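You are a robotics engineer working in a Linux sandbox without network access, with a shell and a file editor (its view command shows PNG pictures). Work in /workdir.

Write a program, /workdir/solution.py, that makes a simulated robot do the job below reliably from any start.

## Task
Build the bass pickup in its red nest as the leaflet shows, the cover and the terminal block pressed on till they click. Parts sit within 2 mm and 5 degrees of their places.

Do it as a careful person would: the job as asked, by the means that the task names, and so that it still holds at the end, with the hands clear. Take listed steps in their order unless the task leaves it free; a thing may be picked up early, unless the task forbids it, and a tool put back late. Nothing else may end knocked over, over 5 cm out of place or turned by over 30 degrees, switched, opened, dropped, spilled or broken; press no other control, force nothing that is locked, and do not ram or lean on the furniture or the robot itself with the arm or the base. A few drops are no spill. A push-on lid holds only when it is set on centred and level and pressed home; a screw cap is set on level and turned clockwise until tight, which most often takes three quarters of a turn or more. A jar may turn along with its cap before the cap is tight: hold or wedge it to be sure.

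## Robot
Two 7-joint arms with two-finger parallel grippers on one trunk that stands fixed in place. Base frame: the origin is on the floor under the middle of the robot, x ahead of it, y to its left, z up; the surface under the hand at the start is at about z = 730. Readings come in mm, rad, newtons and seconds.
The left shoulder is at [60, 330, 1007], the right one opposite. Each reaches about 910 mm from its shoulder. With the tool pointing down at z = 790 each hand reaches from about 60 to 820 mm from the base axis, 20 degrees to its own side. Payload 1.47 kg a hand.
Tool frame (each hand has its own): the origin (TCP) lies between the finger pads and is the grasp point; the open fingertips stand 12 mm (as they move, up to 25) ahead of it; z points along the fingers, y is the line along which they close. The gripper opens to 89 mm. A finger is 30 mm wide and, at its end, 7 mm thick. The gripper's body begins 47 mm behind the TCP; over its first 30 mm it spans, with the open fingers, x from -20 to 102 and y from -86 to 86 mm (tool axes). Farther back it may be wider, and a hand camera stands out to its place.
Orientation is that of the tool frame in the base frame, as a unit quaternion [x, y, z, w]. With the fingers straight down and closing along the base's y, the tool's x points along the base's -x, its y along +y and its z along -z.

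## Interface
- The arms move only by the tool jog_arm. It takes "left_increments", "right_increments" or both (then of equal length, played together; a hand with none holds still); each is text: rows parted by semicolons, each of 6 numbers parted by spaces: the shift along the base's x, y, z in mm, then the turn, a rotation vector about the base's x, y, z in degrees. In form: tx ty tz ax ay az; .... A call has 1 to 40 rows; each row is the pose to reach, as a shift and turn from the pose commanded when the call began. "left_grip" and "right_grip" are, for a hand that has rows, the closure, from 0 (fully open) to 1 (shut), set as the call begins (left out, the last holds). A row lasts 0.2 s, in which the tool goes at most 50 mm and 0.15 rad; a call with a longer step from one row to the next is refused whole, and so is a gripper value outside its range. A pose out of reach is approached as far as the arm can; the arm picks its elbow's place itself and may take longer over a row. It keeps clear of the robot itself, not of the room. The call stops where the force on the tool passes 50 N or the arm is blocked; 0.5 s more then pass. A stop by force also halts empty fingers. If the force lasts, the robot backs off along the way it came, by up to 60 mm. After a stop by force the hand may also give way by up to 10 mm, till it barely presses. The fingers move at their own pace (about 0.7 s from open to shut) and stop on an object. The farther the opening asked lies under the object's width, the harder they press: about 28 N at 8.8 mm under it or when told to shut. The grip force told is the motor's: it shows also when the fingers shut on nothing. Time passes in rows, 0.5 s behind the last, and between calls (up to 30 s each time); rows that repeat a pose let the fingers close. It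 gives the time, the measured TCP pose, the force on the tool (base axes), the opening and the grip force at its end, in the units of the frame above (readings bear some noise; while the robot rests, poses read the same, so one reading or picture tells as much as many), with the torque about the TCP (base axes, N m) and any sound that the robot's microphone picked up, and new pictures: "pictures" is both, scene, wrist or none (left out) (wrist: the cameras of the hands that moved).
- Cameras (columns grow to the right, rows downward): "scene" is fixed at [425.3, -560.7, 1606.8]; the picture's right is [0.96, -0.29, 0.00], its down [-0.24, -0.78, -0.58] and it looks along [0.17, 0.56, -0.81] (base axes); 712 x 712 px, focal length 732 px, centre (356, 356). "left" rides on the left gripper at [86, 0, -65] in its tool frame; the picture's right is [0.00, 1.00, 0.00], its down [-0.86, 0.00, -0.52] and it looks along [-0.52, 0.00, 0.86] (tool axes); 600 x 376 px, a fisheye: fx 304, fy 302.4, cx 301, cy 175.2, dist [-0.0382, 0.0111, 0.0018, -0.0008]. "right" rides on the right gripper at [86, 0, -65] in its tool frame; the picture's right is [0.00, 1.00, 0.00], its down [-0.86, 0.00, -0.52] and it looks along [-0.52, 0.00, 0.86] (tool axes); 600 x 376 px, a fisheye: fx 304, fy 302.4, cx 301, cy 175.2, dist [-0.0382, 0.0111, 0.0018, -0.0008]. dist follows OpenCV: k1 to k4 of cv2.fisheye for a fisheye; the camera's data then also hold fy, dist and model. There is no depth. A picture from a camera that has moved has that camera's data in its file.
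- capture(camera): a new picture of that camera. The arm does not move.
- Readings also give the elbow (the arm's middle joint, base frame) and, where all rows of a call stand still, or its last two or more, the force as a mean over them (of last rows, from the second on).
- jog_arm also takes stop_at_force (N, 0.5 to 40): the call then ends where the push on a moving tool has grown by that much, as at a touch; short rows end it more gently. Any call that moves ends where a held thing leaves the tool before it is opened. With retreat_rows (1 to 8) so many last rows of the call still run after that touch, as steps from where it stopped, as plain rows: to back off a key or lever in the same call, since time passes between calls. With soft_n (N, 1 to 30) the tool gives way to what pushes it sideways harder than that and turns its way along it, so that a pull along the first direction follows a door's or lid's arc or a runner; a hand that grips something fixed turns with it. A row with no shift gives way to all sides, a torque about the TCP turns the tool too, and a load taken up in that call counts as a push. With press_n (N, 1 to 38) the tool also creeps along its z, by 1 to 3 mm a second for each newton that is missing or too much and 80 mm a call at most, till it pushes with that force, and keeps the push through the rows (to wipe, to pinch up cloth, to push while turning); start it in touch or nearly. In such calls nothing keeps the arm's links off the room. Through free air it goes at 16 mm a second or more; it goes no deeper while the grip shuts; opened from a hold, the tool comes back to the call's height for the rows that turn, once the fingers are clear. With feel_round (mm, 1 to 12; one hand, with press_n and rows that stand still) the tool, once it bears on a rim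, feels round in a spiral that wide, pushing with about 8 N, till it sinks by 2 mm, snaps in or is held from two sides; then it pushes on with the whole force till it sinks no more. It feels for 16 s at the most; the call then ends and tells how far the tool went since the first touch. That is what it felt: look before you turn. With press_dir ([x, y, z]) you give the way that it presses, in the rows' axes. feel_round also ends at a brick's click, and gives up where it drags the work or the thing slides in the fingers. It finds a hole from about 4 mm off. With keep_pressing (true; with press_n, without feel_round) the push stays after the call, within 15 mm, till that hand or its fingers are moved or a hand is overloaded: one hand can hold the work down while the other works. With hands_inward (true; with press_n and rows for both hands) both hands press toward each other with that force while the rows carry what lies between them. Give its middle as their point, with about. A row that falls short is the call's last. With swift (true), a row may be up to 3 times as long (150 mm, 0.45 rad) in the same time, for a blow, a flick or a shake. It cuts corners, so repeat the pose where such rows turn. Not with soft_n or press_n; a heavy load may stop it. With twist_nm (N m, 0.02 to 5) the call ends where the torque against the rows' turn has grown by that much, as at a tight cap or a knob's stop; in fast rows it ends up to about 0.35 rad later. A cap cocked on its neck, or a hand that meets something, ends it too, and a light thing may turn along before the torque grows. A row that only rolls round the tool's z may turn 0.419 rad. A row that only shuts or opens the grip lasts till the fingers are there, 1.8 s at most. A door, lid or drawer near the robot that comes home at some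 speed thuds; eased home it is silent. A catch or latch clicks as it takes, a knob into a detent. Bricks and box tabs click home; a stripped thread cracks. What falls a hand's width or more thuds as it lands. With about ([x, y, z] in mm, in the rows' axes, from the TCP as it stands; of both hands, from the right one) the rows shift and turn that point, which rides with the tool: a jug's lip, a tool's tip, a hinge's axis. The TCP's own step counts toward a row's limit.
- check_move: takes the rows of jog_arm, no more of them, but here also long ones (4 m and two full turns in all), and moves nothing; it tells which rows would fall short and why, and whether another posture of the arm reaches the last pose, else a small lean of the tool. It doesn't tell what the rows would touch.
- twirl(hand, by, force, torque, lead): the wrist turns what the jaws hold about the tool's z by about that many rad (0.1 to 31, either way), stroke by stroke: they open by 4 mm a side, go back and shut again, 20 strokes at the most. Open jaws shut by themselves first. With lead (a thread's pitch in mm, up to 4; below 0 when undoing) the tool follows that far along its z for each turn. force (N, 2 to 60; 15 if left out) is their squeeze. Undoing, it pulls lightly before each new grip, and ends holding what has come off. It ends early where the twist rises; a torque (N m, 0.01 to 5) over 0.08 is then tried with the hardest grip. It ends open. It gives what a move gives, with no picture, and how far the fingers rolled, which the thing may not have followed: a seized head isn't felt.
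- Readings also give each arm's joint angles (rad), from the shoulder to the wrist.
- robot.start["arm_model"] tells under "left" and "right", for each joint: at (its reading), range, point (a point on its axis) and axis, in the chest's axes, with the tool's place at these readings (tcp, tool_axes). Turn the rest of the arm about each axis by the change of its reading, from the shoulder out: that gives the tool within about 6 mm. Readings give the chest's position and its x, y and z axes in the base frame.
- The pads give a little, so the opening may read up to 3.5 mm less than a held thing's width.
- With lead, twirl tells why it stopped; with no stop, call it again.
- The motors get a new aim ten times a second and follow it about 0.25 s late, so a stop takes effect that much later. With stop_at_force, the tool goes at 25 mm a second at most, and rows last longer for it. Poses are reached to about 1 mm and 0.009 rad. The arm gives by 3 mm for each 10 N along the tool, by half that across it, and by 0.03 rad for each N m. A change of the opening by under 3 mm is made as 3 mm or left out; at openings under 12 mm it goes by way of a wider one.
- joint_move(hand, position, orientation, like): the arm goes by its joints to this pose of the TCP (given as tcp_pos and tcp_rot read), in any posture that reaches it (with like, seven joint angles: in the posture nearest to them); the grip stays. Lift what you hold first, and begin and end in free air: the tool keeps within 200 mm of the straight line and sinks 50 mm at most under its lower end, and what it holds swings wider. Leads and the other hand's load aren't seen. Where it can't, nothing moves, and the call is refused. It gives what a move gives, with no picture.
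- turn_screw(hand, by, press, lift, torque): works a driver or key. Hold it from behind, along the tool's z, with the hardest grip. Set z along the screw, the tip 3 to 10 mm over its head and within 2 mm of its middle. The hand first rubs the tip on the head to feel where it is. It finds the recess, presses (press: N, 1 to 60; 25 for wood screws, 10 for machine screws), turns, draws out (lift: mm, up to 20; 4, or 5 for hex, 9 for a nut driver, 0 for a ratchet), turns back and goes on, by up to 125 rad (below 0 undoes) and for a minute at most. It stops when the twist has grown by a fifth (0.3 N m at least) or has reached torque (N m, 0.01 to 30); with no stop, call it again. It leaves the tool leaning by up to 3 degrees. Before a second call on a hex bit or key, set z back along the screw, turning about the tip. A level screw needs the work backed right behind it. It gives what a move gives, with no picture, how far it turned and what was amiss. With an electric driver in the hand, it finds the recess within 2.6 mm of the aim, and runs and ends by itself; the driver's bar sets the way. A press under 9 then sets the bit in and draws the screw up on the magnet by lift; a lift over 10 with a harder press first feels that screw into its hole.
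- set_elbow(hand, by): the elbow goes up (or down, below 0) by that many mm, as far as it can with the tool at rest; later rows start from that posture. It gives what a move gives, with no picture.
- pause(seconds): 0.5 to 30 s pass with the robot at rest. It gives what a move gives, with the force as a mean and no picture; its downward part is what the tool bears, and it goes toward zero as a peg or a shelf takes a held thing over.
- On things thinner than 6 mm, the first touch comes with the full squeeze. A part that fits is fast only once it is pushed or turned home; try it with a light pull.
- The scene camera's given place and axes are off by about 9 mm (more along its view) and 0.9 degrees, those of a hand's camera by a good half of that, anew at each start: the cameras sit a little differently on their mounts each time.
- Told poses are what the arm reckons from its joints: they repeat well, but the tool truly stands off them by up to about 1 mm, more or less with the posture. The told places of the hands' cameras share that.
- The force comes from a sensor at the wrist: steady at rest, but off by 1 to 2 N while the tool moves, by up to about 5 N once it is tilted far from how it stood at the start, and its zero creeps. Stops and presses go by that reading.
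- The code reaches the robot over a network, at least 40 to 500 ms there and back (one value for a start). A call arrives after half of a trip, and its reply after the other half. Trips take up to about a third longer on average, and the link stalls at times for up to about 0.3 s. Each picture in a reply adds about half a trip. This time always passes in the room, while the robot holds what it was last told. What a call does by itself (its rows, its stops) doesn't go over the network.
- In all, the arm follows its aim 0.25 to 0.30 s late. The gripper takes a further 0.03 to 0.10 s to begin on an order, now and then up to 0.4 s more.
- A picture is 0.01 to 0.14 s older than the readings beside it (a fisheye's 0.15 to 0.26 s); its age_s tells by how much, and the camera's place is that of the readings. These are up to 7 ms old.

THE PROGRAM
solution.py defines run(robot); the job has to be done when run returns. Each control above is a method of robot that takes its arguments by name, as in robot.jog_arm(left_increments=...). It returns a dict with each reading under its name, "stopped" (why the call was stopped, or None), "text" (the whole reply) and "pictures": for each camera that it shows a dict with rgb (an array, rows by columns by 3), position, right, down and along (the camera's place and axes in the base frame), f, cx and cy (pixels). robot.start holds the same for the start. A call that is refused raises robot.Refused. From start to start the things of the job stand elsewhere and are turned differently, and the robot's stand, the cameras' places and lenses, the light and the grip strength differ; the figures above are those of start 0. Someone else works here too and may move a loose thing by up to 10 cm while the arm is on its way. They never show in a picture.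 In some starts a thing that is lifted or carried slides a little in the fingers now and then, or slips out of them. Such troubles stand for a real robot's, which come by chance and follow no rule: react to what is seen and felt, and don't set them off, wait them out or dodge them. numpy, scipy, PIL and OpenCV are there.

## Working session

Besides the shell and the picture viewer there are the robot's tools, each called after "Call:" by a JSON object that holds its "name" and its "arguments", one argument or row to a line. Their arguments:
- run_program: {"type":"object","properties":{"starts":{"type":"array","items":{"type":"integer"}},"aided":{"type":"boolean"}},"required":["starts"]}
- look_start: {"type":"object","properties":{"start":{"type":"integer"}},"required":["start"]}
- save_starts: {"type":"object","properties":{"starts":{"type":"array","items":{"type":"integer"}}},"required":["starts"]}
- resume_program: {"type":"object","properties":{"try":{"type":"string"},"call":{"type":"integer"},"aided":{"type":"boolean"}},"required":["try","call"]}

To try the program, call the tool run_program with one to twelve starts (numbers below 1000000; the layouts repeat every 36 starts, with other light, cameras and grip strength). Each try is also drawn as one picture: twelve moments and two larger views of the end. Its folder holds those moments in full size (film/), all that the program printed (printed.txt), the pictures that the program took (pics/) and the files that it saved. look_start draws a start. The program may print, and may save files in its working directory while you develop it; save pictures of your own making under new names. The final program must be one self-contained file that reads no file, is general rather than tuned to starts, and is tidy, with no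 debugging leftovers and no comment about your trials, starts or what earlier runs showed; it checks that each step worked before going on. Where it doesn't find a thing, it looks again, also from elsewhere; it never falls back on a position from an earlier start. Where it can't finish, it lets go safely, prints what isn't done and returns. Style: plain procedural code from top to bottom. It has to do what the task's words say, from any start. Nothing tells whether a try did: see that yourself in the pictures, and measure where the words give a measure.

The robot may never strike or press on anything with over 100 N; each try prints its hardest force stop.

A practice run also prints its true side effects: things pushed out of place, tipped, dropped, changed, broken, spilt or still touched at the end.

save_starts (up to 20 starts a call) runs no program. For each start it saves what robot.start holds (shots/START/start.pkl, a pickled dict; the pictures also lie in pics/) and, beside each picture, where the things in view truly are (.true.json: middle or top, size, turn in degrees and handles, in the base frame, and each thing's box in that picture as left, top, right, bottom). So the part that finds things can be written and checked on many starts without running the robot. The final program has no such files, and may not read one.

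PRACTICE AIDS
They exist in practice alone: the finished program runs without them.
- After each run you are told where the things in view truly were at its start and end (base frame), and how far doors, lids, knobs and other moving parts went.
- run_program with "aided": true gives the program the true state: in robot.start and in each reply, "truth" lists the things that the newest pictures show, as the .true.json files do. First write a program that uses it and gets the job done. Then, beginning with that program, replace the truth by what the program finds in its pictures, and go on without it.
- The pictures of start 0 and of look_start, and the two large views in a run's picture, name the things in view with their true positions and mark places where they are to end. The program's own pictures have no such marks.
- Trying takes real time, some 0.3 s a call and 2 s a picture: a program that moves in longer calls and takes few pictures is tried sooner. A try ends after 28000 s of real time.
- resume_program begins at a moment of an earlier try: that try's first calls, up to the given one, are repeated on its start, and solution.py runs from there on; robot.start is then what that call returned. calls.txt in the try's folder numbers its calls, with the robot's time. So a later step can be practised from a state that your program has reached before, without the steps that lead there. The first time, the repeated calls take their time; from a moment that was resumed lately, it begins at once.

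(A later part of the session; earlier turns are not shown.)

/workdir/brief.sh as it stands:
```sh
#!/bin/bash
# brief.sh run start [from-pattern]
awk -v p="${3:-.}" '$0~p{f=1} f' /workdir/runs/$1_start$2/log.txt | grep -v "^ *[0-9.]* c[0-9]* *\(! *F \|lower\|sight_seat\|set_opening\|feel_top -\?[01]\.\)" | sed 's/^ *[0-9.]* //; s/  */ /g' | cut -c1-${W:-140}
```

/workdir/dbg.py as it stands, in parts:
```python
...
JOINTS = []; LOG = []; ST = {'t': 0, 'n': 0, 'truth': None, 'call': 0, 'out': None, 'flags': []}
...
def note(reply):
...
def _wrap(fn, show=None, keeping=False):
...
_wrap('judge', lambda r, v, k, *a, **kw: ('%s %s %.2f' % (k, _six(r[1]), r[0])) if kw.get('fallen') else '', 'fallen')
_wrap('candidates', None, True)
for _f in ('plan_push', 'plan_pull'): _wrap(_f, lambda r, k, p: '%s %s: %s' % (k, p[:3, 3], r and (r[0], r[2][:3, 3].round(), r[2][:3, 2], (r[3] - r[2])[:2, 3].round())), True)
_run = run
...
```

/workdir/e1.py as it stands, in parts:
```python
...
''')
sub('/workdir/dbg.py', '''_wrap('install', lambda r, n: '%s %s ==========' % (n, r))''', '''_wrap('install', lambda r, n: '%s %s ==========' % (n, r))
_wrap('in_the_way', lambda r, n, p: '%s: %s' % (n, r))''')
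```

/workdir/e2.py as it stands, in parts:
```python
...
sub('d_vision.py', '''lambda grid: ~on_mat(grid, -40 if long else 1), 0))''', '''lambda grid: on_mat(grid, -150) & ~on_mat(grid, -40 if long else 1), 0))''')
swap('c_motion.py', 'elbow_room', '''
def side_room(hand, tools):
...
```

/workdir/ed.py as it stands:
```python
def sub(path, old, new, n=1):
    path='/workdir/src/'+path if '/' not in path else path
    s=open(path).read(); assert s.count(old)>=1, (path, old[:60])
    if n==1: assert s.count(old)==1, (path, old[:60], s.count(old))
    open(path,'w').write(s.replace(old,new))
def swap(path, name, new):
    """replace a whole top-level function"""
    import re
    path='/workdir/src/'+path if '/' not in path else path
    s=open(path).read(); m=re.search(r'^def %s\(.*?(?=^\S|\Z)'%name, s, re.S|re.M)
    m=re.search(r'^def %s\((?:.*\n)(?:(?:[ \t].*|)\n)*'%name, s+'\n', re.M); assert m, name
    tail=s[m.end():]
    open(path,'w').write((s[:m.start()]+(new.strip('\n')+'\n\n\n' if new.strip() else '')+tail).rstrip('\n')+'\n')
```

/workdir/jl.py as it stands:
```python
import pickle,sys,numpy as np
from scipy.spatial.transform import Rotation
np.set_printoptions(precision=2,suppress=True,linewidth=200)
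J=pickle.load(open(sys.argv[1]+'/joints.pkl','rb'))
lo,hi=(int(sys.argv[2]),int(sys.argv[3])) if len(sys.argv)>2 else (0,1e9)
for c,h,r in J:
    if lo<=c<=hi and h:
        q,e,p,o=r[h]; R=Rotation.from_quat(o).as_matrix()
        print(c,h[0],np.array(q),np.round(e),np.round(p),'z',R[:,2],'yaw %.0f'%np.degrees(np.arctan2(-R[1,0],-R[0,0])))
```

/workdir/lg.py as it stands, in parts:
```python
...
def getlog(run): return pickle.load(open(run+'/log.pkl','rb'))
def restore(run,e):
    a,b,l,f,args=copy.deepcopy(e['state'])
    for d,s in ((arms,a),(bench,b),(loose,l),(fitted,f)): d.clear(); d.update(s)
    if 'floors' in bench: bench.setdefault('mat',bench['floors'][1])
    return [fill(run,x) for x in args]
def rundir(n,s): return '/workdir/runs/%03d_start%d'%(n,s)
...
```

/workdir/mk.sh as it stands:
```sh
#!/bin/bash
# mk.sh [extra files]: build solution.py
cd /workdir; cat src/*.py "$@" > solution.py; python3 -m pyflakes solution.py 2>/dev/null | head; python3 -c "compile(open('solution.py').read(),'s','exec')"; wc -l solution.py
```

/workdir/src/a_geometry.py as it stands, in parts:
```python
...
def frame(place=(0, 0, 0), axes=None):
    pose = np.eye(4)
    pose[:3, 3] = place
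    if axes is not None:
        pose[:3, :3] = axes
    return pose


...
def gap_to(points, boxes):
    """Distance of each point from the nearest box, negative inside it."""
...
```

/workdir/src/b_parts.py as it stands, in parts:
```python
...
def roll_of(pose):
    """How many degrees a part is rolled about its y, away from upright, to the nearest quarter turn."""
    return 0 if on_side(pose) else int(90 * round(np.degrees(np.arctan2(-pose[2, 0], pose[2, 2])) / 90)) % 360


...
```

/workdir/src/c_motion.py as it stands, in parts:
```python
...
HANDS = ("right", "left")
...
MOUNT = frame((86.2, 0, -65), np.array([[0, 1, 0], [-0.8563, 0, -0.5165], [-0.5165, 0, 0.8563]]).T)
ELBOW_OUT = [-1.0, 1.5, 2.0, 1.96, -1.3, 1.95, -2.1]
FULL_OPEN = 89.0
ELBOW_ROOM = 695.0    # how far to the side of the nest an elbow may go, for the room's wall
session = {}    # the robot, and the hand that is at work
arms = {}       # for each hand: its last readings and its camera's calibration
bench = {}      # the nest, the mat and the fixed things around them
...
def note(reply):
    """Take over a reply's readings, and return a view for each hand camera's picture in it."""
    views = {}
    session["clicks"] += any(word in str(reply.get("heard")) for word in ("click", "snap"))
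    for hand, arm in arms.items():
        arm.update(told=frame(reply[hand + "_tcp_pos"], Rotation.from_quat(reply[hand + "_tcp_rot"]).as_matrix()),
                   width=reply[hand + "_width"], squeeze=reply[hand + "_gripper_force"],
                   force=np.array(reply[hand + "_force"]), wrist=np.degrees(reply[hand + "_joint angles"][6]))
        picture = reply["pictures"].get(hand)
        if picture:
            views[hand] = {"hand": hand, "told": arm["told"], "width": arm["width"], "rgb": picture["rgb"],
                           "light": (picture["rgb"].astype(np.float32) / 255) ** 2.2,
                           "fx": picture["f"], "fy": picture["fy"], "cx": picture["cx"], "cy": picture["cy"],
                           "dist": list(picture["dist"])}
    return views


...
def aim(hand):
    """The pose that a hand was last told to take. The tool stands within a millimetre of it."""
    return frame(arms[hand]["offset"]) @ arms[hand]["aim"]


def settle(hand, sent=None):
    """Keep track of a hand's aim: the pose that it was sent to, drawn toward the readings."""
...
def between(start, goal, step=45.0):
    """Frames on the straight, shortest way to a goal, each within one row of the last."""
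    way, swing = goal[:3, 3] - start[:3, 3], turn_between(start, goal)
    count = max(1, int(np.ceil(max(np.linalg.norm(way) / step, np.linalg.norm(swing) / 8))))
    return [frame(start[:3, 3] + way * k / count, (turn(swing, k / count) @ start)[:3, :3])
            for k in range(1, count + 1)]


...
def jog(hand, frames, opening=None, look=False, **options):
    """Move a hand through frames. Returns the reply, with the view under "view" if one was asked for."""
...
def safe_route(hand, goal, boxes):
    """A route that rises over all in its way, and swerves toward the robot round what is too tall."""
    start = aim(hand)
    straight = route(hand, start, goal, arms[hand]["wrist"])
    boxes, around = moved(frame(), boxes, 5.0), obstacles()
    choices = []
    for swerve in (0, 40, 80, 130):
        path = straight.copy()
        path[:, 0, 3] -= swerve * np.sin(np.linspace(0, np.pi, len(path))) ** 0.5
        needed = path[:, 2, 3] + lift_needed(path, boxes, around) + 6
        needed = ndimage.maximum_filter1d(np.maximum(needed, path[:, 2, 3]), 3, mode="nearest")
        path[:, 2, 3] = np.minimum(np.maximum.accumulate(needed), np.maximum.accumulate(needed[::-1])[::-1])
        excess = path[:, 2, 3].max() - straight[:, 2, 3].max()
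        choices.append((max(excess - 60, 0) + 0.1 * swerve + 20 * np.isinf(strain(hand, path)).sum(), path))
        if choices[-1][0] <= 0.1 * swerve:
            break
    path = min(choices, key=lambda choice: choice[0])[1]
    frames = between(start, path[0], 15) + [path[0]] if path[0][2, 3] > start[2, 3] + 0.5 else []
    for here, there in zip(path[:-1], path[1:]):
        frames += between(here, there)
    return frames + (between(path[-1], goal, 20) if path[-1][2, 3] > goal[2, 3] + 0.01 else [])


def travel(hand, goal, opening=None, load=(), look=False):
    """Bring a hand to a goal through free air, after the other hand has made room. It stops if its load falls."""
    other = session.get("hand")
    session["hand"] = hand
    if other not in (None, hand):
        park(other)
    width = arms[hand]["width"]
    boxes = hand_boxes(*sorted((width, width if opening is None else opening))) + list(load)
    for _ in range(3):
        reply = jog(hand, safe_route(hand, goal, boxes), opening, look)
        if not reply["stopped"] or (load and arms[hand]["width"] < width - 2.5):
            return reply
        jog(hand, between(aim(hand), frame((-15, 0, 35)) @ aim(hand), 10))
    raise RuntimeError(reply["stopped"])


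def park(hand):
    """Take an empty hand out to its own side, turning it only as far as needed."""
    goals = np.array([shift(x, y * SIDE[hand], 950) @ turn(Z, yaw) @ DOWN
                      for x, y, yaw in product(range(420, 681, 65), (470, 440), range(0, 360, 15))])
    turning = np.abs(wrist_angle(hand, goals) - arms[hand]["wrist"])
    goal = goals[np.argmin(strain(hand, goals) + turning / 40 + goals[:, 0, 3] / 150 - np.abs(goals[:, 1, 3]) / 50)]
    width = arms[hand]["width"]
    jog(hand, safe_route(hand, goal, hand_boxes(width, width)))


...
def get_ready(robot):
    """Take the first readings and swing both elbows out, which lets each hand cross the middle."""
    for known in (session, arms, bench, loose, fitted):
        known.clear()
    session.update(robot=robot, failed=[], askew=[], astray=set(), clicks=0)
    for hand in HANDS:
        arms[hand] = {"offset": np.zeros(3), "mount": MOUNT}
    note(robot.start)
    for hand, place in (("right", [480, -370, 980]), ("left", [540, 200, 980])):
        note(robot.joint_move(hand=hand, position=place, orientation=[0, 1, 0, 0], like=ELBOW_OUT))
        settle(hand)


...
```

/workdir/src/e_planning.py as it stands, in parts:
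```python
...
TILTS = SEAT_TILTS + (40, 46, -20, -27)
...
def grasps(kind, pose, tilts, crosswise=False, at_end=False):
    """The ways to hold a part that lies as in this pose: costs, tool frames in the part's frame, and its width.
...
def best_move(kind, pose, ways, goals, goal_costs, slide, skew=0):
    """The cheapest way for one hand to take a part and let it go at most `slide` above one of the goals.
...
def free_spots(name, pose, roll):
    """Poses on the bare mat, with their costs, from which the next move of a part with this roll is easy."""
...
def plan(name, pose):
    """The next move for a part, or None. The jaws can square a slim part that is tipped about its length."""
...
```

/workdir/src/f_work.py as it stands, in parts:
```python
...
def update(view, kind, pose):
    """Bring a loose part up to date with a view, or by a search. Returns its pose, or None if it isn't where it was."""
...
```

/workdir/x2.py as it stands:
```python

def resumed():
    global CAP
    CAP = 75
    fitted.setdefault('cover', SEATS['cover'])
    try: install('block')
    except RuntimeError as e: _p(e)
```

```bash
cd /workdir; ls -la --time-style=full-iso runs/041_start1012 | head -12; python3 jl.py runs/041_start1012 0 300 | awk '{k=$2" "substr($3,1,5)" "substr($4,1,3); if(k!=p) print; p=k}' | cut -c1-150 | head -150; W=150 ./brief.sh 041 1012 "install cover" | grep -v oached | head -30
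```

```text
total 4616
drwxr-xr-x   4 agent agent    4096 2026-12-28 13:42:25.135854604 +0000 .
drwxr-xr-x 191 agent agent    4096 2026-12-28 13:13:01.363780211 +0000 ..
-rw-r--r--   1 agent agent    8340 1970-01-01 00:00:00.000000000 +0000 calls.txt
drwxr-xr-x   2 agent agent    4096 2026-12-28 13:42:25.099854602 +0000 film
-rw-r--r--   1 agent agent 1198837 1970-01-01 00:00:00.000000000 +0000 film.png
-rw-r--r--   1 agent agent  151898 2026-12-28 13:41:41.557000332 +0000 joints.pkl
-rw-r--r--   1 agent agent 3170302 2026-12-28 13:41:41.539852765 +0000 log.pkl
-rw-r--r--   1 agent agent   40567 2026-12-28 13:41:39.958660088 +0000 log.txt
drwxr-xr-x   2 agent agent   12288 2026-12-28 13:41:41.467282897 +0000 pics
-rw-r--r--   1 agent agent      16 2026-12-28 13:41:39.958660088 +0000 printed.txt
-rw-r--r--   1 agent agent  112299 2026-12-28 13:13:01.374077972 +0000 solution.py
3 l [-1.05  1.39  1.87  1.57 -1.16  1.72 -0.96] [ 245.  554. 1074.] [620. 336. 960.] z [-0.   -0.26 -0.97] yaw 90
4 l [-0.82  1.35  1.83  1.58 -1.16  1.62 -0.72] [ 290.  503. 1083.] [620. 196. 960.] z [-0.   -0.26 -0.97] yaw 90
5 l [-0.48  1.31  1.75  1.42 -1.19  1.56 -0.57] [ 332.  415. 1092.] [620.  56. 960.] z [-0.   -0.26 -0.97] yaw 90
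6 r [-1.32  1.49  2.12  2.06 -1.21  2.   -2.31] [ 174. -600. 1059.] [ 480. -370.  980.] z [ 0.  0. -1.] yaw -0
7 r [-1.08  1.39  1.87  1.55 -1.16  1.73 -0.99] [ 239. -558. 1074.] [ 620. -356.  960.] z [ 0.    0.26 -0.97] yaw -90
8 r [-0.84  1.36  1.83  1.58 -1.17  1.63 -0.74] [ 287. -507. 1082.] [ 620. -206.  960.] z [ 0.    0.26 -0.97] yaw -90
9 r [-0.48  1.31  1.75  1.42 -1.19  1.57 -0.57] [ 333. -415. 1091.] [620. -56. 960.] z [ 0.    0.26 -0.97] yaw -90
10 r [-0.23  1.28  1.41  0.97 -1.23  1.61  0.46] [ 347. -345. 1084.] [ 708. -123.  875.] z [-0.    0.01 -1.  ] yaw -165
11 r [-0.29  1.33  1.54  1.06 -1.35  1.66 -2.37] [ 348. -360. 1074.] [ 698. -124.  875.] z [ 0.  0. -1.] yaw 0
12 l [-0.9   1.2   1.62  1.22 -1.24  1.74 -0.43] [ 270.  512. 1114.] [680. 440. 950.] z [-0.  0. -1.] yaw 135
13 l [ 0.01  1.35  1.43  1.09 -1.47  1.25  0.84] [ 347.  276. 1065.] [ 676. -103.  870.] z [ 0.28 -0.19 -0.94] yaw 166
14 l [-0.03  1.35  1.45  1.16 -1.5   1.25 -2.  ] [ 349.  287. 1064.] [ 667. -102.  867.] z [ 0.28 -0.19 -0.94] yaw 2
15 r [-1.77  1.44  2.06  2.24 -1.15  1.86 -2.31] [  48. -621. 1069.] [ 420. -470.  950.] z [-0. -0. -1.] yaw -15
16 r [-0.43  1.1   1.36  1.93 -1.33  1.2   0.33] [ 323. -395. 1131.] [504.  -4. 805.] z [ 0.15  0.01 -0.99] yaw -117
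19 r [-0.39  1.15  1.28  1.92 -1.42  1.14  0.35] [ 332. -389. 1112.] [511.  -3. 762.] z [ 0.16  0.01 -0.99] yaw -116
21 r [-0.41  1.13  1.31  1.92 -1.39  1.16  0.34] [ 328. -390. 1121.] [511.  -3. 779.] z [ 0.16  0.01 -0.99] yaw -116
22 r [-0.23  1.18  1.03  1.14 -0.96  1.29  2.27] [ 344. -350. 1095.] [ 702. -127.  797.] z [ 0. -0. -1.] yaw 90
25 r [-0.22  1.2   1.02  1.13 -0.98  1.29  2.29] [ 346. -348. 1088.] [ 702. -126.  786.] z [ 0.   -0.01 -1.  ] yaw 90
27 r [-0.22  1.17  1.03  1.13 -0.96  1.31  2.28] [ 343. -348. 1097.] [ 702. -126.  806.] z [ 0.   -0.01 -1.  ] yaw 90
29 l [-0.92  1.19  1.58  1.17 -1.21  1.72 -2.08] [ 266.  514. 1118.] [680. 469. 950.] z [ 0. -0. -1.] yaw 45
30 l [-0.52  1.29  1.41  1.4  -1.26  1.46 -0.74] [ 332.  426. 1080.] [668. 165. 821.] z [ 0. -0. -1.] yaw 90
31 l [-0.54  1.31  1.37  1.44 -1.28  1.42 -0.72] [ 332.  432. 1074.] [663. 166. 797.] z [ 0.  0. -1.] yaw 90
39 l [-0.14  1.39  1.43  1.35 -1.36  1.48 -1.95] [ 354.  319. 1053.] [581. -40. 789.] z [ 0.    0.01 -1.  ] yaw -0
40 l [-0.14  1.4   1.42  1.35 -1.37  1.47 -1.95] [ 354.  318. 1049.] [581. -40. 780.] z [-0.    0.01 -1.  ] yaw 0
43 l [-0.14  1.38  1.41  1.35 -1.35  1.47 -1.95] [ 354.  319. 1055.] [580. -40. 787.] z [ 0.    0.01 -1.  ] yaw 0
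45 r [-2.04  0.93  1.98  2.29 -0.84  1.41  1.89] [   2. -549. 1200.] [ 421. -470.  950.] z [-0. -0. -1.] yaw 90
46 r [-0.36  1.11  1.26  1.6  -1.1   1.28  1.1 ] [ 330. -377. 1122.] [581. -40. 812.] z [ 0. -0. -1.] yaw 180
55 r [-0.11  1.21  0.96  0.94 -0.91  1.34  2.2 ] [ 348. -318. 1081.] [ 723. -117.  804.] z [ 0. -0. -1.] yaw 90
57 r [-0.09  1.23  0.95  0.9  -0.91  1.35  2.19] [ 349. -312. 1076.] [ 723. -116.  797.] z [-0.01 -0.01 -1.  ] yaw 90
59 r [-0.11  1.22  0.94  0.95 -0.89  1.31  2.21] [ 349. -319. 1079.] [ 722. -117.  792.] z [ 0.  0. -1.] yaw 90
61 r [-0.1   1.19  0.94  0.94 -0.87  1.34  2.2 ] [ 346. -317. 1088.] [ 722. -117.  813.] z [ 0.  0. -1.] yaw 90
63 r [-0.32  1.32  1.3   1.13 -1.3   1.29 -2.11] [ 348. -373. 1067.] [ 743. -127.  817.] z [ 0.17  0.05 -0.98] yaw -16
64 l [-0.93  1.17  1.56  1.18 -1.2   1.71 -2.07] [ 264.  514. 1120.] [680. 470. 950.] z [ 0. -0. -1.] yaw 45
65 l [-0.67  1.47  1.49  1.31 -1.07  1.25 -1.  ] [ 321.  471. 1033.] [708. 186. 820.] z [ 0.01 -0.44 -0.9 ] yaw 90
67 l [-0.64  1.5   1.43  1.33 -1.09  1.18 -0.99] [ 326.  464. 1020.] [704. 166. 783.] z [ 0.   -0.44 -0.9 ] yaw 90
68 l [-0.64  1.49  1.44  1.33 -1.09  1.19 -0.99] [ 325.  464. 1023.] [704. 166. 789.] z [ 0.   -0.44 -0.9 ] yaw 90
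71 l [-0.62  1.5   1.41  1.3  -1.07  1.18 -1.  ] [ 328.  459. 1020.] [708. 167. 780.] z [-0.   -0.44 -0.9 ] yaw 90
73 l [-0.63  1.47  1.43  1.3  -1.05  1.2  -1.  ] [ 327.  459. 1029.] [708. 167. 797.] z [-0.   -0.44 -0.9 ] yaw 90
74 l [ 0.1   1.48  1.35  0.77 -1.03  1.15 -0.79] [ 346.  249. 1022.] [ 683. -116.  809.] z [ 0.   -0.44 -0.9 ] yaw 91
83 r [-1.91  1.19  2.    2.26 -1.01  1.63 -2.42] [  19. -595. 1137.] [ 420. -470.  950.] z [-0.  0. -1.] yaw -15
84 r [ 0.06  1.27  1.08  0.9  -0.85  1.22 -0.78] [ 344. -266. 1069.] [677.  58. 822.] z [ 0.    0.24 -0.97] yaw -90
85 r [ 0.13  1.34  1.05  0.79 -0.84  1.22 -0.81] [ 343. -247. 1049.] [681.  69. 800.] z [-0.01  0.25 -0.97] yaw -90
93 r [-0.36  1.19  1.09  1.23 -0.81  1.14 -0.96] [ 339. -385. 1094.] [ 703. -114.  807.] z [-0.01  0.25 -0.97] yaw -89
94 r [-0.34  1.2   1.07  1.22 -0.82  1.14 -0.96] [ 341. -382. 1091.] [ 704. -114.  800.] z [-0.01  0.24 -0.97] yaw -90
97 r [-0.34  1.18  1.04  1.24 -0.79  1.11 -0.96] [ 340. -380. 1095.] [ 702. -114.  795.] z [-0.01  0.23 -0.97] yaw -90
102 r [-0.15  0.92  0.73  1.34 -0.63  1.11  0.66] [ 319. -334. 1154.] [ 673. -117.  814.] z [ 0.  0. -1.] yaw -180
103 l [-0.84  0.88  1.1   1.2  -0.77  1.48  0.67] [ 256.  479. 1175.] [681. 470. 950.] z [-0.    0.01 -1.  ] yaw -150
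104 l [-0.15  1.19  0.89  1.02 -1.15  1.03  0.92] [ 347.  333. 1086.] [797. 150. 814.] z [ 0.34  0.07 -0.94] yaw -170
105 l [-0.1   1.27  0.87  0.89 -1.14  1.03  0.85] [ 352.  320. 1061.] [813. 154. 794.] z [ 0.34  0.06 -0.94] yaw -170
107 l [-0.1   1.3   0.85  0.88 -1.15  0.99  0.86] [ 354.  319. 1051.] [812. 154. 772.] z [ 0.34  0.06 -0.94] yaw -170
109 l [-0.1   1.27  0.85  0.89 -1.13  1.02  0.86] [ 353.  320. 1061.] [812. 154. 790.] z [ 0.34  0.06 -0.94] yaw -170
110 l [-0.1   0.92  0.98  1.71 -1.3   0.94  1.45] [ 314.  311. 1161.] [575. -40. 794.] z [ 0.34  0.   -0.94] yaw -180
111 l [-0.08  0.94  0.96  1.7  -1.3   0.93  1.45] [ 317.  308. 1156.] [576. -40. 785.] z [ 0.33  0.01 -0.94] yaw -180
115 l [-0.11  0.88  1.    1.71 -1.23  0.95  1.4 ] [ 307.  313. 1172.] [576. -40. 818.] z [ 0.33 -0.   -0.94] yaw 180
116 r [-1.16 -0.35  0.73  2.35  0.26  1.07 -0.59] [  67. -257. 1296.] [ 420. -470.  950.] z [-0.01 -0.   -1.  ] yaw -180
117 r [-0.14  0.79  0.83  1.64 -0.66  1.02  0.9 ] [ 296. -325. 1188.] [580. -40. 813.] z [-0. -0. -1.] yaw -180
118 r [-0.13  0.83  0.8   1.64 -0.69  0.98  0.91] [ 303. -323. 1179.] [580. -41. 790.] z [-0.01 -0.   -1.  ] yaw -180
123 r [-0.13  1.15  0.94  1.01 -0.86  1.33 -0.92] [ 343. -325. 1100.] [ 714. -117.  821.] z [ 0.01  0.   -1.  ] yaw -90
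131 l [-0.8   0.83  1.    1.21 -0.68  1.44  1.16] [ 255.  468. 1184.] [681. 469. 950.] z [-0.    0.01 -1.  ] yaw -120
132 l [-0.63  0.95  1.04  1.56 -0.89  1.15  0.94] [ 292.  443. 1155.] [663. 258. 814.] z [ 0.01  0.01 -1.  ] yaw -161
135 l [-0.6   1.01  0.98  1.57 -0.93  1.08  0.94] [ 302.  444. 1137.] [662. 261. 769.] z [-0. -0. -1.] yaw -162
137 l [-0.61  0.98  0.99  1.57 -0.9   1.1   0.94] [ 298.  443. 1146.] [662. 260. 786.] z [-0. -0. -1.] yaw -161
138 l [-0.04  1.08  1.03  1.39 -0.95  1.2   1.1 ] [ 333.  296. 1121.] [581. -39. 791.] z [ 0.01  0.   -1.  ] yaw -180
139 l [-0.02  1.1   1.01  1.37 -0.95  1.2   1.08] [ 335.  292. 1114.] [582. -40. 781.] z [-0.01  0.   -1.  ] yaw 180
142 l [-0.03  1.09  1.02  1.36 -0.93  1.21  1.07] [ 334.  293. 1118.] [582. -40. 790.] z [-0.02 -0.   -1.  ] yaw 180
144 r [-2.13  0.78  2.    2.31 -0.73  1.31 -1.34] [  -2. -517. 1230.] [ 420. -470.  949.] z [-0. -0. -1.] yaw -90
145 r [-0.33  1.01  1.17  1.61 -0.99  1.22 -2.09] [ 321. -367. 1146.] [580. -40. 819.] z [ 0. -0. -1.] yaw 0
151 r [-0.18  1.03  0.89  1.19 -0.78  1.26 -0.9 ] [ 332. -338. 1128.] [ 692. -118.  827.] z [-0.  0. -1.] yaw -90
159 r [-0.19  0.99  0.85  1.25 -0.76  1.19 -0.93] [ 327. -340. 1138.] [ 689. -119.  826.] z [ 0.03 -0.   -1.  ] yaw -87
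161 r [-0.27  0.85  0.89  1.55 -0.71  1.09 -0.78] [ 303. -355. 1176.] [ 626. -102.  824.] z [ 0. -0. -1.] yaw -90
164 r [-0.26  0.93  0.85  1.56 -0.78  1.03 -0.75] [ 316. -356. 1156.] [ 627. -102.  779.] z [ 0. -0. -1.] yaw -90
167 r [-0.03  1.18  0.94  0.88 -0.86  1.4  -2.23] [ 344. -297. 1091.] [715. -88. 833.] z [-0. -0. -1.] yaw -15
170 r [-0.07  1.21  0.97  0.94 -0.91  1.35 -2.21] [ 347. -307. 1083.] [713. -88. 809.] z [ 0.    0.01 -1.  ] yaw -14
172 r [-0.07  1.18  0.98  0.93 -0.89  1.38 -2.23] [ 345. -306. 1091.] [713. -89. 829.] z [ 0.    0.01 -1.  ] yaw -14
174 r [-0.89  0.89  1.12  1.72 -0.89  1.13 -2.37] [ 249. -489. 1173.] [ 633. -342.  824.] z [-0.  0. -1.] yaw -15
175 r [-0.88  0.92  1.09  1.73 -0.92  1.09 -2.36] [ 254. -491. 1165.] [ 632. -343.  801.] z [-0.  0. -1.] yaw -15
180 r [-0.04  1.07  0.74  0.99 -0.67  1.3  -0.72] [ 336. -305. 1115.] [ 714. -111.  833.] z [ 0. -0. -1.] yaw -105
183 r [-0.05  1.11  0.77  1.   -0.72  1.26 -0.7 ] [ 340. -308. 1104.] [ 714. -110.  809.] z [-0.   -0.01 -1.  ] yaw -105
185 r [-0.05  1.08  0.78  0.99 -0.7   1.3  -0.72] [ 338. -307. 1112.] [ 713. -110.  829.] z [-0.   -0.01 -1.  ] yaw -104
187 r [-0.49  0.87  0.84  1.47 -0.69  1.1  -0.82] [ 296. -411. 1169.] [ 682. -264.  823.] z [ 0. -0. -1.] yaw -105
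188 r [-0.47  0.9   0.81  1.48 -0.7   1.07 -0.81] [ 302. -411. 1160.] [ 682. -264.  801.] z [-0.  0. -1.] yaw -105
193 r [-0.12  1.08  0.83  1.03 -0.73  1.3  -1.25] [ 338. -324. 1114.] [ 715. -131.  832.] z [-0.  0. -1.] yaw -75
196 r [-0.14  1.1   0.86  1.04 -0.77  1.29 -1.23] [ 339. -328. 1110.] [ 715. -129.  822.] z [-0.    0.01 -1.  ] yaw -75
199 r [-0.13  1.08  0.85  1.04 -0.76  1.29 -1.24] [ 338. -328. 1114.] [ 715. -130.  829.] z [ 0.    0.01 -1.  ] yaw -74
202 r [-0.13  1.13  0.58  0.97 -0.6   0.94  0.14] [ 345. -337. 1092.] [ 803. -202.  800.] z [ 0.24  0.07 -0.97] yaw -165
207 r [-0.34  0.89  0.8   1.48 -0.64  0.84 -0.2 ] [ 308. -378. 1164.] [ 710. -149.  832.] z [ 0.17  0.16 -0.97] yaw -135
208 r [-0.35  0.9   0.8   1.48 -0.64  0.82 -0.21] [ 310. -380. 1161.] [ 710. -149.  825.] z [ 0.17  0.17 -0.97] yaw -135
212 r [-0.35  0.89  0.8   1.48 -0.63  0.83 -0.22] [ 308. -379. 1165.] [ 710. -149.  831.] z [ 0.17  0.17 -0.97] yaw -135
214 r [-0.24  1.1   0.68  0.92 -0.63  1.29 -0.48] [ 339. -366. 1104.] [ 757. -282.  823.] z [ 0. -0. -1.] yaw -135
220 r [ 0.13  0.91  0.4   1.13 -0.34  1.16  1.83] [ 316. -276. 1149.] [691. -89. 833.] z [-0. -0. -1.] yaw 105
227 r [-0.2   0.34  0.56  2.11 -0.26  0.76  1.57] [ 203. -331. 1268.] [ 530. -166.  824.] z [-0.  0. -1.] yaw 120
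228 r [-0.18  0.38  0.53  2.13 -0.29  0.7   1.59] [ 213. -331. 1262.] [ 526. -167.  802.] z [-0.  0. -1.] yaw 120
230 r [-0.16  0.43  0.5   2.14 -0.34  0.65  1.62] [ 226. -331. 1254.] [ 527. -167.  779.] z [-0.  0. -1.] yaw 120
232 r [-0.17  0.39  0.52  2.13 -0.3   0.69  1.59] [ 215. -331. 1261.] [ 527. -167.  797.] z [-0.  0. -1.] yaw 120
233 r [-0.16  1.02  0.87  1.18 -0.75  1.25 -0.91] [ 330. -333. 1132.] [ 691. -112.  832.] z [ 0.  0. -1.] yaw -89
239 r [-0.14  1.    0.86  1.16 -0.73  1.28 -0.92] [ 328. -329. 1137.] [ 691. -111.  847.] z [ 0. -0. -1.] yaw -89
240 r [ 0.12  0.89  0.42  1.18 -0.35  1.15  1.85] [ 313. -278. 1155.] [684. -84. 833.] z [-0. -0. -1.] yaw 105
241 r [-0.31  0.87  0.35  1.22 -0.3   1.11  1.37] [ 309. -391. 1158.] [ 724. -389.  824.] z [-0. -0. -1.] yaw 105
242 r [-0.3   0.9   0.33  1.22 -0.29  1.06  1.62] [ 315. -390. 1149.] [ 726. -391.  801.] z [ 0. -0. -1.] yaw 90
244 r [-0.29  0.93  0.31  1.23 -0.29  1.02  1.62] [ 318. -391. 1142.] [ 726. -390.  779.] z [ 0. -0. -1.] yaw 90
247 r [-0.21  1.    0.87  1.22 -0.75  1.24 -0.92] [ 328. -345. 1136.] [ 691. -131.  832.] z [ 0.  0. -1.] yaw -90
248 r [-0.21  1.01  0.87  1.23 -0.76  1.23 -0.92] [ 329. -345. 1134.] [ 691. -132.  826.] z [ 0.  0. -1.] yaw -90
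252 r [-0.2   1.    0.87  1.23 -0.75  1.23 -0.93] [ 328. -345. 1136.] [ 691. -131.  830.] z [ 0.  0. -1.] yaw -89
253 r [-0.2   0.98  0.87  1.21 -0.73  1.26 -0.94] [ 325. -343. 1142.] [ 691. -131.  847.] z [ 0.  0. -1.] yaw -89
254 r [ 0.09  0.85  0.41  1.23 -0.34  1.12  1.83] [ 310. -287. 1163.] [ 684. -103.  833.] z [ 0. -0. -1.] yaw 105
255 r [-0.47  0.15  0.46  2.38 -0.11  0.64  1.38] [ 150. -350. 1290.] [ 492. -333.  814.] z [ 0. -0. -1.] yaw 105
256 r [-0.46  0.21  0.44  2.39 -0.16  0.57  1.42] [ 165. -357. 1284.] [ 491. -334.  791.] z [ 0. -0. -1.] yaw 105
261 r [ 0.01  0.82  0.4   1.29 -0.33  1.09  1.75] [ 307. -306. 1172.] [ 692. -150.  833.] z [ 0.01 -0.   -1.  ] yaw 106
268 r [-0.73  0.36  0.56  2.12 -0.29  0.73  0.3 ] [ 187. -406. 1265.] [ 547. -421.  812.] z [ 0.  0. -1.] yaw 164
269 r [-0.7   0.41  0.53  2.13 -0.33  0.68  0.33] [ 198. -413. 1257.] [ 547. -422.  790.] z [ 0.  0. -1.] yaw 164
274 r [-0.1   1.03  0.77  1.11 -0.69  1.24 -0.95] [ 333. -322. 1125.] [ 703. -118.  822.] z [ 0.  0. -1.] yaw -90
275 r [-0.09  1.05  0.76  1.1  -0.69  1.24 -0.95] [ 335. -319. 1121.] [ 703. -116.  816.] z [-0.   -0.01 -1.  ] yaw -90
280 r [-0.1   1.02  0.77  1.11 -0.67  1.24 -0.97] [ 332. -321. 1128.] [ 703. -117.  829.] z [ 0.  0. -1.] yaw -89
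283 r [-0.09  1.04  0.75  1.11 -0.68  1.21 -0.96] [ 335. -320. 1120.] [ 705. -116.  811.] z [ 0.01  0.   -1.  ] yaw -90
285 r [-0.57  1.13  0.83  1.03 -0.78  1.26 -2.46] [ 317. -449. 1100.] [ 738. -436.  800.] z [-0. -0. -1.] yaw -30
286 r [-0.62  1.04  0.85  1.14 -0.75  1.26 -2.43] [ 303. -455. 1125.] [ 726. -430.  827.] z [ 0.  0. -1.] yaw -30
287 r [-0.81  0.98  0.79  1.38 -0.45  0.98 -1.22] [ 269. -495. 1140.] [ 701. -458.  798.] z [ 0.1   0.24 -0.97] yaw -112
288 r [-0.79  1.01  0.76  1.38 -0.47  0.93 -1.23] [ 274. -496. 1129.] [ 702. -459.  773.] z [ 0.1   0.24 -0.97] yaw -112
291 r [-0.79  0.96  0.78  1.38 -0.44  0.98 -1.21] [ 271. -489. 1144.] [ 706. -449.  806.] z [ 0.1   0.24 -0.97] yaw -112
292 r [-0.46  0.89  0.7   1.05 -0.54  1.36 -1.15] [ 303. -411. 1159.] [ 728. -385.  906.] z [-0.  0. -1.] yaw -105
293 r [-0.21  0.83  0.15  1.23 -0.13  1.09  1.78] [ 308. -376. 1165.] [ 722. -407.  828.] z [-0. -0. -1.] yaw 75
294 r [-0.56  0.92  0.66  1.25 -0.56  1.15 -0.92] [ 295. -440. 1152.] [ 713. -428.  827.] z [ 0. -0. -1.] yaw -120
295 r [-0.46  0.81  0.44  1.43 -0.38  0.99  0.34] [ 290. -418. 1175.] [ 693. -417.  800.] z [ 0. -0. -1.] yaw 165
297 r [ 0.74  1.16 -1.21  1.95 -0.92 -0.62  1.8 ] [ 297. -181. 1106.] [ 703. -417.  795.] z [ 0.69 -0.28 -0.67] yaw 158
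c284 install cover True ==========
c284 plan block NONE at [ 717.36 -424. 745.43 -114.46 23.55 114.5 ]
c285 examine block #285 [ 716.35 -424.83 745.51] d[-1.01 -0.83 0.08] lean 90
c285 plan block NONE at [ 716.35 -424.83 745.51 -115.1 22.57 115.11]
c286 examine block #286 [ 716.14 -424.91 745.82] d[-0.21 -0.08 0.31] lean 90
c286 plan block NONE at [ 716.14 -424.91 745.82 -114.92 22.85 114.94]
c286 in_the_way block: None
c286 plan_pull block [ 716.14 -424.91 745.82]: None
c286 plan block NONE at [ 718.82 -418.44 745.82 -114.92 22.85 114.94]
c286 plan block NONE at [ 721.11 -412.9 745.82 -114.92 22.85 114.94]
c286 plan block NONE at [ 722.64 -409.21 745.82 -114.92 22.85 114.94]
c286 plan block NONE at [ 724.94 -403.66 745.82 -114.92 22.85 114.94]
c286 plan_push block [ 716.14 -424.91 745.82]: ('right', array([ 702., -458., 774.]), array([ 0.1 , 0.24, -0.97]), array([ 5., 13.]))
c294 judge block [ 717.14 -422.75 745.41 -114.87 22.86 114.82] 1.16
c294 search_near block True [ 717.14 -422.75 745.41 -114.87 22.86 114.82]
c294 plan block NONE at [ 717.14 -422.75 745.41 -114.87 22.86 114.82]
c295 examine block #295 [ 717.06 -422.83 745.5 ] d[-0.08 -0.08 0.08] lean 90
c295 plan block NONE at [ 717.06 -422.83 745.5 -115.49 22. 115.46]
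c296 examine block #296 [ 717.22 -422.94 745.76] d[ 0.17 -0.11 0.26] lean 90
c301 take block right tilt 48 cost 23.6 drop 0.8 open 26 seat False w 22.0 
c302 sight_held block #302 [ 0.1 -0. -0.16 -0.01 -0.01 0. ] 0.81
c307 set_down block True
c308 examine block #308 [577.75 -39.85 747.22] d[-2.48 -0.13 -0.34] lean 0
c312 take block right tilt -0 cost 0.6 drop 0.0 open 32 seat True w 31.9 FAILED
c315 judge block [578.25 -39.51 745.7 0.01 -0.05 179.85] 1.03
c315 search_near block True [578.25 -39.51 745.7 0.01 -0.05 179.85]
c316 examine block #316 [579.12 -40.28 747.48] d[ 0.87 -0.77 1.78] lean 0
c320 take block right tilt 0 cost 1.0 drop 0.0 open 32 seat True w 32.3 FAILED
c323 judge block [578.48 -39.8 747.05 -0.07 -0.09 177.79] 0.70
c323 search_near block True [578.48 -39.8 747.05 -0.07 -0.09 177.79]
```

```bash
cd /workdir && python3 jl.py runs/041_start1012 295 325 | cut -c1-150; grep oached runs/041_start1012/log.txt | head -5 | cut -c1-200; for d in runs/0[123]*_start*; do s=${d##*start}; if [ $((s%36)) = 4 ] && [ -f $d/log.txt ]; then echo $d; grep -E "take block|plan block NONE|install block" $d/log.txt | sed 's/^ *[0-9.]* //; s/  */ /g' | cut -c1-110 | head -6; fi; done; grep -h "take block.*tilt \(48\|52\|56\)" runs/0[23]*/log.txt | awk '{print int($9)}' | sort -n | uniq -c | tr '\n' ';'
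```

```text
295 r [-0.46  0.81  0.44  1.43 -0.38  0.99  0.34] [ 290. -418. 1175.] [ 693. -417.  800.] z [ 0. -0. -1.] yaw 165
296 r [-0.46  0.83  0.47  1.32 -0.39  1.08  0.33] [ 292. -417. 1171.] [ 706. -420.  827.] z [ 0. -0. -1.] yaw 165
297 r [ 0.74  1.16 -1.21  1.95 -0.92 -0.62  1.8 ] [ 297. -181. 1106.] [ 703. -417.  795.] z [ 0.69 -0.28 -0.67] yaw 158
298 r [ 0.74  1.16 -1.21  1.95 -0.91 -0.62  1.8 ] [ 298. -181. 1106.] [ 702. -418.  795.] z [ 0.69 -0.28 -0.67] yaw 158
299 r [ 0.73  1.22 -1.19  1.94 -0.83 -0.63  1.78] [ 303. -178. 1089.] [ 703. -417.  774.] z [ 0.69 -0.28 -0.67] yaw 158
300 r [ 0.73  1.22 -1.19  1.94 -0.83 -0.63  1.78] [ 303. -178. 1089.] [ 703. -417.  774.] z [ 0.69 -0.28 -0.67] yaw 158
301 r [ 0.74  1.18 -1.21  1.94 -0.9  -0.62  1.8 ] [ 299. -180. 1103.] [ 703. -417.  791.] z [ 0.69 -0.28 -0.67] yaw 158
302 r [ 1.46  1.49 -1.59  1.73 -1.5  -1.08 -0.31] [ 145.  -46. 1032.] [556. -40. 791.] z [ 0.5  -0.   -0.87] yaw -0
303 r [ 1.46  1.5  -1.57  1.74 -1.49 -1.06 -0.31] [ 144.  -45. 1028.] [556. -40. 780.] z [ 0.5  -0.   -0.87] yaw -0
304 r [ 1.46  1.52 -1.56  1.74 -1.46 -1.06 -0.32] [ 145.  -45. 1020.] [556. -40. 769.] z [ 0.5  -0.   -0.87] yaw -0
305 r [ 1.46  1.52 -1.56  1.74 -1.46 -1.06 -0.32] [ 145.  -45. 1020.] [556. -40. 769.] z [ 0.5  -0.   -0.87] yaw -0
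306 r [ 1.46  1.49 -1.59  1.74 -1.5  -1.08 -0.31] [ 144.  -45. 1031.] [555. -40. 790.] z [ 0.5   0.   -0.87] yaw -0
307 r [ 1.46  1.46 -1.62  1.72 -1.54 -1.1  -0.3 ] [ 145.  -47. 1043.] [555. -40. 815.] z [ 0.5  -0.   -0.87] yaw -0
308 r [ 0.73  1.46 -1.51  0.51 -1.7  -1.54  0.23] [ 311. -173. 1036.] [580. -40. 814.] z [ 0.1  -0.   -0.99] yaw -0
309 r [ 0.76  1.46 -1.51  0.56 -1.71 -1.53  0.2 ] [ 307. -167. 1037.] [578. -40. 814.] z [ 0.1  -0.   -0.99] yaw -0
310 r [ 0.76  1.46 -1.51  0.56 -1.71 -1.53  0.2 ] [ 307. -167. 1037.] [578. -40. 814.] z [ 0.1  -0.   -0.99] yaw -0
311 r [ 0.67  1.47 -1.51  0.39 -1.69 -1.55  0.28] [ 321. -189. 1032.] [577. -41. 810.] z [ 0.09 -0.   -1.  ] yaw -0
312 r [ 0.73  1.44 -1.61  0.51 -1.62 -1.61  0.21] [ 312. -176. 1047.] [576. -43. 842.] z [ 0.1  0.  -1. ] yaw -0
313 r [ 0.73  1.44 -1.61  0.51 -1.62 -1.61  0.21] [ 311. -175. 1047.] [576. -43. 842.] z [ 0.1  0.  -1. ] yaw -0
314 r [ 0.69  1.44 -1.62  0.42 -1.61 -1.61  0.26] [ 318. -186. 1047.] [576. -43. 842.] z [ 0.09 -0.   -1.  ] yaw -0
315 r [ 0.76  1.46 -1.65  0.58 -1.57 -1.64  1.16] [ 307. -167. 1043.] [570. -43. 838.] z [ 0.07  0.01 -1.  ] yaw -56
316 r [ 0.75  1.46 -1.64  0.56 -1.57 -1.64  1.62] [ 309. -170. 1042.] [568. -44. 834.] z [ 0.06  0.   -1.  ] yaw -82
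317 r [ 0.69  1.46 -1.56  0.45 -1.63 -1.62  2.13] [ 317. -184. 1039.] [568. -44. 826.] z [ 0.05  0.01 -1.  ] yaw -108
318 r [ 0.69  1.46 -1.56  0.45 -1.64 -1.62  2.12] [ 317. -184. 1039.] [568. -44. 826.] z [ 0.05  0.01 -1.  ] yaw -108
319 r [ 0.68  1.48 -1.56  0.42 -1.63 -1.61  2.37] [ 320. -187. 1034.] [566. -44. 816.] z [ 0.04 -0.   -1.  ] yaw -121
320 r [ 0.73  1.43 -1.59  0.52 -1.63 -1.66  2.31] [ 311. -176. 1049.] [564. -46. 848.] z [ 0.05  0.   -1.  ] yaw -121
321 r [ 0.73  1.43 -1.59  0.52 -1.64 -1.66  2.31] [ 311. -176. 1049.] [564. -46. 848.] z [ 0.05  0.   -1.  ] yaw -121
322 r [ 0.65  1.43 -1.57  0.37 -1.63 -1.66  2.3 ] [ 322. -196. 1048.] [565. -47. 847.] z [ 0.05  0.01 -1.  ] yaw -116
323 r [ 0.75  1.43 -1.59  0.56 -1.63 -1.65  2.52] [ 308. -171. 1049.] [565. -45. 847.] z [ 0.04  0.01 -1.  ] yaw -134
324 r [ 0.7   1.43 -1.58  0.46 -1.63 -1.65  2.69] [ 316. -183. 1049.] [566. -45. 847.] z [ 0.05  0.01 -1.  ] yaw -141
325 r [ 0.74  1.43 -1.59  0.55 -1.63 -1.65  2.62] [ 309. -173. 1049.] [566. -46. 847.] z [ 0.05  0.01 -1.  ] yaw -139
 781.7 c308    !  {'oached as far as the arm can': 'row 4 (row 4: the arm is stretched; short by 6.0 mm and 0.105 rad)'} F [-0.4  0.6 -0.1] w 66.9
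 783.2 c309    !  {'oached as far as the arm can': 'row 1 (row 1: the arm is stretched; short by 5.0 mm and 0.105 rad)'} F [-0.1  0.4 -0.1] w 31.9
 785.4 c311    !  {'oached as far as the arm can': 'row 2 (row 2: the arm is stretched; short by 6.0 mm and 0.017 rad)'} F [-0.9  0.8  0. ] w 31.9
 789.0 c313    !  {'oached as far as the arm can': 'row 1 (row 1: joint 6 at its end (1 is at the shoulder); short by 11.0 mm and 0.0 rad)'} F [-0.1  0.6 -0.2] w 88.5
 790.8 c314    !  {'oached as far as the arm can': 'row 1 (row 1: joint 6 at its end (1 is at the shoulder); short by 11.0 mm and 0.087 rad)'} F [-0.3  0.4 -0.5] w 88.5
runs/013_start148
runs/018_start220
runs/025_start220
runs/026_start220
runs/027_start220
runs/028_start256
c330 install block False ==========
runs/029_start292
c291 plan block NONE at [ 716.39 -424.3 745.49 20.2 88.37 -20.16]
c292 plan block NONE at [ 716.24 -425.18 745.21 17.86 88.74 -17.82]
c293 plan block NONE at [ 716.32 -425.24 745.33 18.29 88.7 -18.26]
c308 take block right tilt 48 cost 23.5 drop 0.8 open 26 seat False w 22.1 
c320 take block right tilt 0 cost 0.5 drop 0.0 open 32 seat True w 22.1 
c331 install block True ==========
runs/039_start1012
c287 take block right tilt 48 cost 21.8 drop 2.8 open 32 seat False w 22.0 
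c298 take block right tilt -0 cost 0.6 drop 0.0 open 32 seat True w 31.9 FAILED
c306 take block right tilt -0 cost 1.1 drop 0.0 open 32 seat True w 31.5 FAILED
c323 take block right tilt 0 cost 1.8 drop 0.0 open 32 seat True w 31.9 FAILED
c331 take block right tilt -0 cost 1.9 drop 0.0 open 32 seat True w 31.5 FAILED
c348 take block right tilt 7 cost 2.1 drop 0.0 open 32 seat True w 31.5 FAILED
      5 20;      1 21;      2 23;      2 24;
```

```bash
cd /workdir && python3 - <<'EOF'
from ed import *
sub('c_motion.py','''ELBOW_OUT = [-1.0, 1.5, 2.0, 1.96, -1.3, 1.95, -2.1]
''','''HOME = {"right": [480, -370, 980], "left": [540, 200, 980]}
ELBOW_OUT = [-1.0, 1.5, 2.0, 1.96, -1.3, 1.95, -2.1]
''')
sub('c_motion.py','''force=np.array(reply[hand + "_force"]), wrist=np.degrees(reply[hand + "_joint angles"][6]))''','''force=np.array(reply[hand + "_force"]), joints=np.degrees(reply[hand + "_joint angles"]))''')
sub('c_motion.py','arms[hand]["wrist"]','arms[hand]["joints"][6]',2)
sub('c_motion.py','''def travel(hand, goal, opening=None, load=(), look=False):''','''def go_home(hand):
    """Swing an arm's elbow out, which lets its hand cross the middle."""
    note(session["robot"].joint_move(hand=hand, position=HOME[hand], orientation=[0, 1, 0, 0], like=ELBOW_OUT))
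    settle(hand)


def unwind(hand):
    """Take an empty hand home if its arm's shoulder, elbow or wrist has folded the other way, which cuts its reach."""
    _, shoulder, swivel, _, _, wrist, _ = arms[hand]["joints"]
    if min(shoulder + 35, swivel + 10, wrist) < 0:
        x, _, z = aim(hand)[:3, 3]
        for way in ((0, 0, 40), (min(560 - x, 0), 0, max(920 - z, 0))):
            jog(hand, between(aim(hand), frame(way) @ aim(hand), 15))
        go_home(hand)


def travel(hand, goal, opening=None, load=(), look=False):''')
sub('c_motion.py','''        park(other)
    width''','''        park(other)
    if not load:
        unwind(hand)
    width''')
sub('c_motion.py','''turning it only as far as needed."""
''','''turning it only as far as needed."""
    unwind(hand)
''')
sub('c_motion.py','''    """Take the first readings and swing both elbows out, which lets each hand cross the middle."""''','''    """Take the first readings and bring both hands home."""''')
sub('c_motion.py','''    for hand, place in (("right", [480, -370, 980]), ("left", [540, 200, 980])):
        note(robot.joint_move(hand=hand, position=place, orientation=[0, 1, 0, 0], like=ELBOW_OUT))
        settle(hand)
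''','''    for hand in HANDS:
        go_home(hand)
''')
sub('/workdir/dbg.py',"_wrap('candidates', None, True)","_wrap('candidates', None, True)\n_wrap('go_home', lambda r, h: '%s from %s to %s' % (h, np.array(JOINTS[-2][2][h][0]), np.radians(arms[h]['joints'])) if ST['call'] > 3 else '')")
EOF
grep -n '"wrist"' src/*.py; cat dv.py | head -20; cat > t134.py <<'EOF'
import sys; sys.argv=sys.argv[:1]
exec(open('/workdir/lg2.py').read())
for run in (39,41):
    d=rundir(run,1012); L=getlog(d); m=[e for e in L if e['fn']=='map_parts'][0]
    e=[e for e in L if e['fn']=='plan' and e['state'][4][0]=='block'][1]
    n,p=restore(d,e); bench['bare']=np.float32(m['bare']); session.update(failed=[],hand='right',askew=[],clicks=0)
    print(run,p[:3,3],p[:3,2], 'mat',bench['mat'][0][:3,3],bench['mat'][1])
    for c,h in bench['racks']+bench['leaflet']:
        g=gap_to(p[None,:3,3],[(c,h)])[0]
        if g<120: print('  near',c[:3,3].round(),h.round(),round(g))
    goals,costs=free_spots(n,p,roll_of(p)); print('spots',len(goals),costs.min() if len(costs) else None)
    for ways in (grasps('block',p,TILTS),grasps('block',p,TILTS,True)):
        mv=best_move('block',p,ways,goals,costs+3,1.0); print('  stage',mv['cost'])
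    g0,c0=free_spots(n,p,0)
    print('  flip',plan(n,p) and plan(n,p)['cost'])
EOF
python3 t134.py
```

```text
src/c_motion.py:180:        reply = session["robot"].jog_arm(pictures="wrist" if look and not frames else "none", **options)
exec(open('/workdir/lib.py').read())
import pickle,glob,time
from mont import mont
RUNS=sorted(glob.glob('/workdir/runs/00[89]_*'))
def load(run):
    D=pickle.load(open(run+'/data.pkl','rb'))
    for v in D: v['light']=(v['rgb'].astype(np.float32)/255)**2.2
    return D
def crop(v,point,mm,size=200,gam=0.8,cam=None):
    C=v['told']@MOUNT if cam is None else cam; p=carry(inverse(C),point); uv=to_pixels(v,p); s=size/(2*mm*304/np.linalg.norm(p))
    M=np.array([[-1/s,0,uv[0]+size/2/s],[0,-1/s,uv[1]+size/2/s]])
    im=cv2.warpAffine(v['rgb'],M,(size,size),flags=cv2.INTER_CUBIC|cv2.WARP_INVERSE_MAP)
    return ((im/255)**gam*255).astype(np.uint8)[...,::-1].copy()
def setup(D,verbose=True):
    for h in HANDS: arms[h]={'biases':[],'offset':np.zeros(3),'mount':MOUNT,'tint':mat_tint([v for v in D if v['hand']==h and v['tag']=='survey'])}
    N={}; S={}
    n0=rough_nest([v for v in D if v['tag']=='survey'])
    for h in HANDS:
        V=[v for v in D if v['hand']==h and v['tag'] in('survey','nest')]
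        N[h],S[h]=calibrate(h,V,n0)
39 [ 716.31 -424.95  745.5 ] [-0.92  0.39  0.  ] mat [ 743.   -124.    734.96] [416. 217.   5.]
  near [ 741. -362.  744.] [78. 13.  4.] 12
  near [ 687. -362.  744.] [78. 13.  4.] 16
spots 284 0.7905694246292114
  stage 8.234256453076094
  stage inf
  flip 22.648112940816734
41 [ 716.35 -424.83  745.51] [-0.93  0.38  0.  ] mat [ 744.   -124.    735.14] [416. 216.   5.]
  near [ 739. -362.  744.] [78. 17.  4.] 6
  near [ 688. -362.  744.] [78. 12.  4.] 16
spots 284 0.7905694246292114
  stage inf
  stage inf
  flip None
```

```bash
cd /workdir && sed -i 's/CAP = 75/CAP = 200/' x2.py && ./mk.sh dbg.py rs.py x2.py
```

```text
2243 solution.py
```

Call:
{"name": "resume_program", "arguments": {
  "try": "039_start1012",
  "call": 281
}}

```text
start 1012: the program ran to its end; ended at 754 s after 34 calls; force stops 0; side effects: none; picture: runs/042_start1012/film.png
truly, at the start (base frame, mm): pickup baseplate middle [513.0, -3.0, 748.0], turned 64.0 degrees; bar magnet middle [677.0, 65.0, 751.0], turned -90.0 degrees; maple spacer middle [667.0, 165.0, 751.0], turned -90.0 degrees; maple spacer middle [707.0, 165.0, 751.0], turned -90.0 degrees; black coil bobbin middle [662.0, 259.0, 746.0], turned 19.0 degrees; cream coil bobbin middle [817.0, 154.0, 746.0], turned -170.0 degrees; pole piece middle [726.0, -395.0, 751.0], turned -76.0 degrees; pole piece middle [529.0, -170.0, 751.0], turned 19.0 degrees; pole piece middle [490.0, -330.0, 741.0], turned -71.0 degrees; pole piece middle [756.0, -283.0, 751.0], turned -116.0 degrees; pole piece middle [626.0, -102.0, 751.0], turned -164.0 degrees; pole piece middle [684.0, -262.0, 751.0], turned -118.0 degrees; pole piece middle [629.0, -343.0, 751.0], turned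 165.0 degrees; pole piece middle [807.0, -201.0, 751.0], turned 167.0 degrees; pickup cover middle [547.0, -423.0, 750.0], turned -16.0 degrees; terminal block middle [716.0, -425.0, 746.0], turned -23.0 degrees
truly, at the end (base frame, mm): pickup baseplate middle [703.0, -126.0, 772.0], turned -90.0 degrees; cream coil bobbin middle [715.0, -116.0, 778.0], turned -90.0 degrees; pole piece middle [692.0, -106.0, 778.0], turned 103.0 degrees; pole piece middle [692.0, -125.0, 778.0], turned 173.0 degrees; pole piece middle [692.0, -144.0, 778.0], turned -73.0 degrees; pole piece middle [692.0, -87.0, 778.0], turned 154.0 degrees; pole piece middle [715.0, -88.0, 778.0], turned 27.0 degrees; pole piece middle [715.0, -107.0, 778.0], turned 35.0 degrees; pole piece middle [715.0, -145.0, 778.0], turned -135.0 degrees; pole piece middle [715.0, -126.0, 778.0], turned -165.0 degrees; pickup cover middle [703.0, -116.0, 777.0], turned 90.0 degrees; terminal block middle [703.0, -180.0, 775.0], turned 90.0 degrees; pickup nest middle [703.0, -125.0, 753.0], turned -90.0 degrees; teal job board middle [790.0, -125.0, 739.0], turned -90.0 degrees; leaflet middle [954.0, -125.0, 873.0], turned -90.0 degrees
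```

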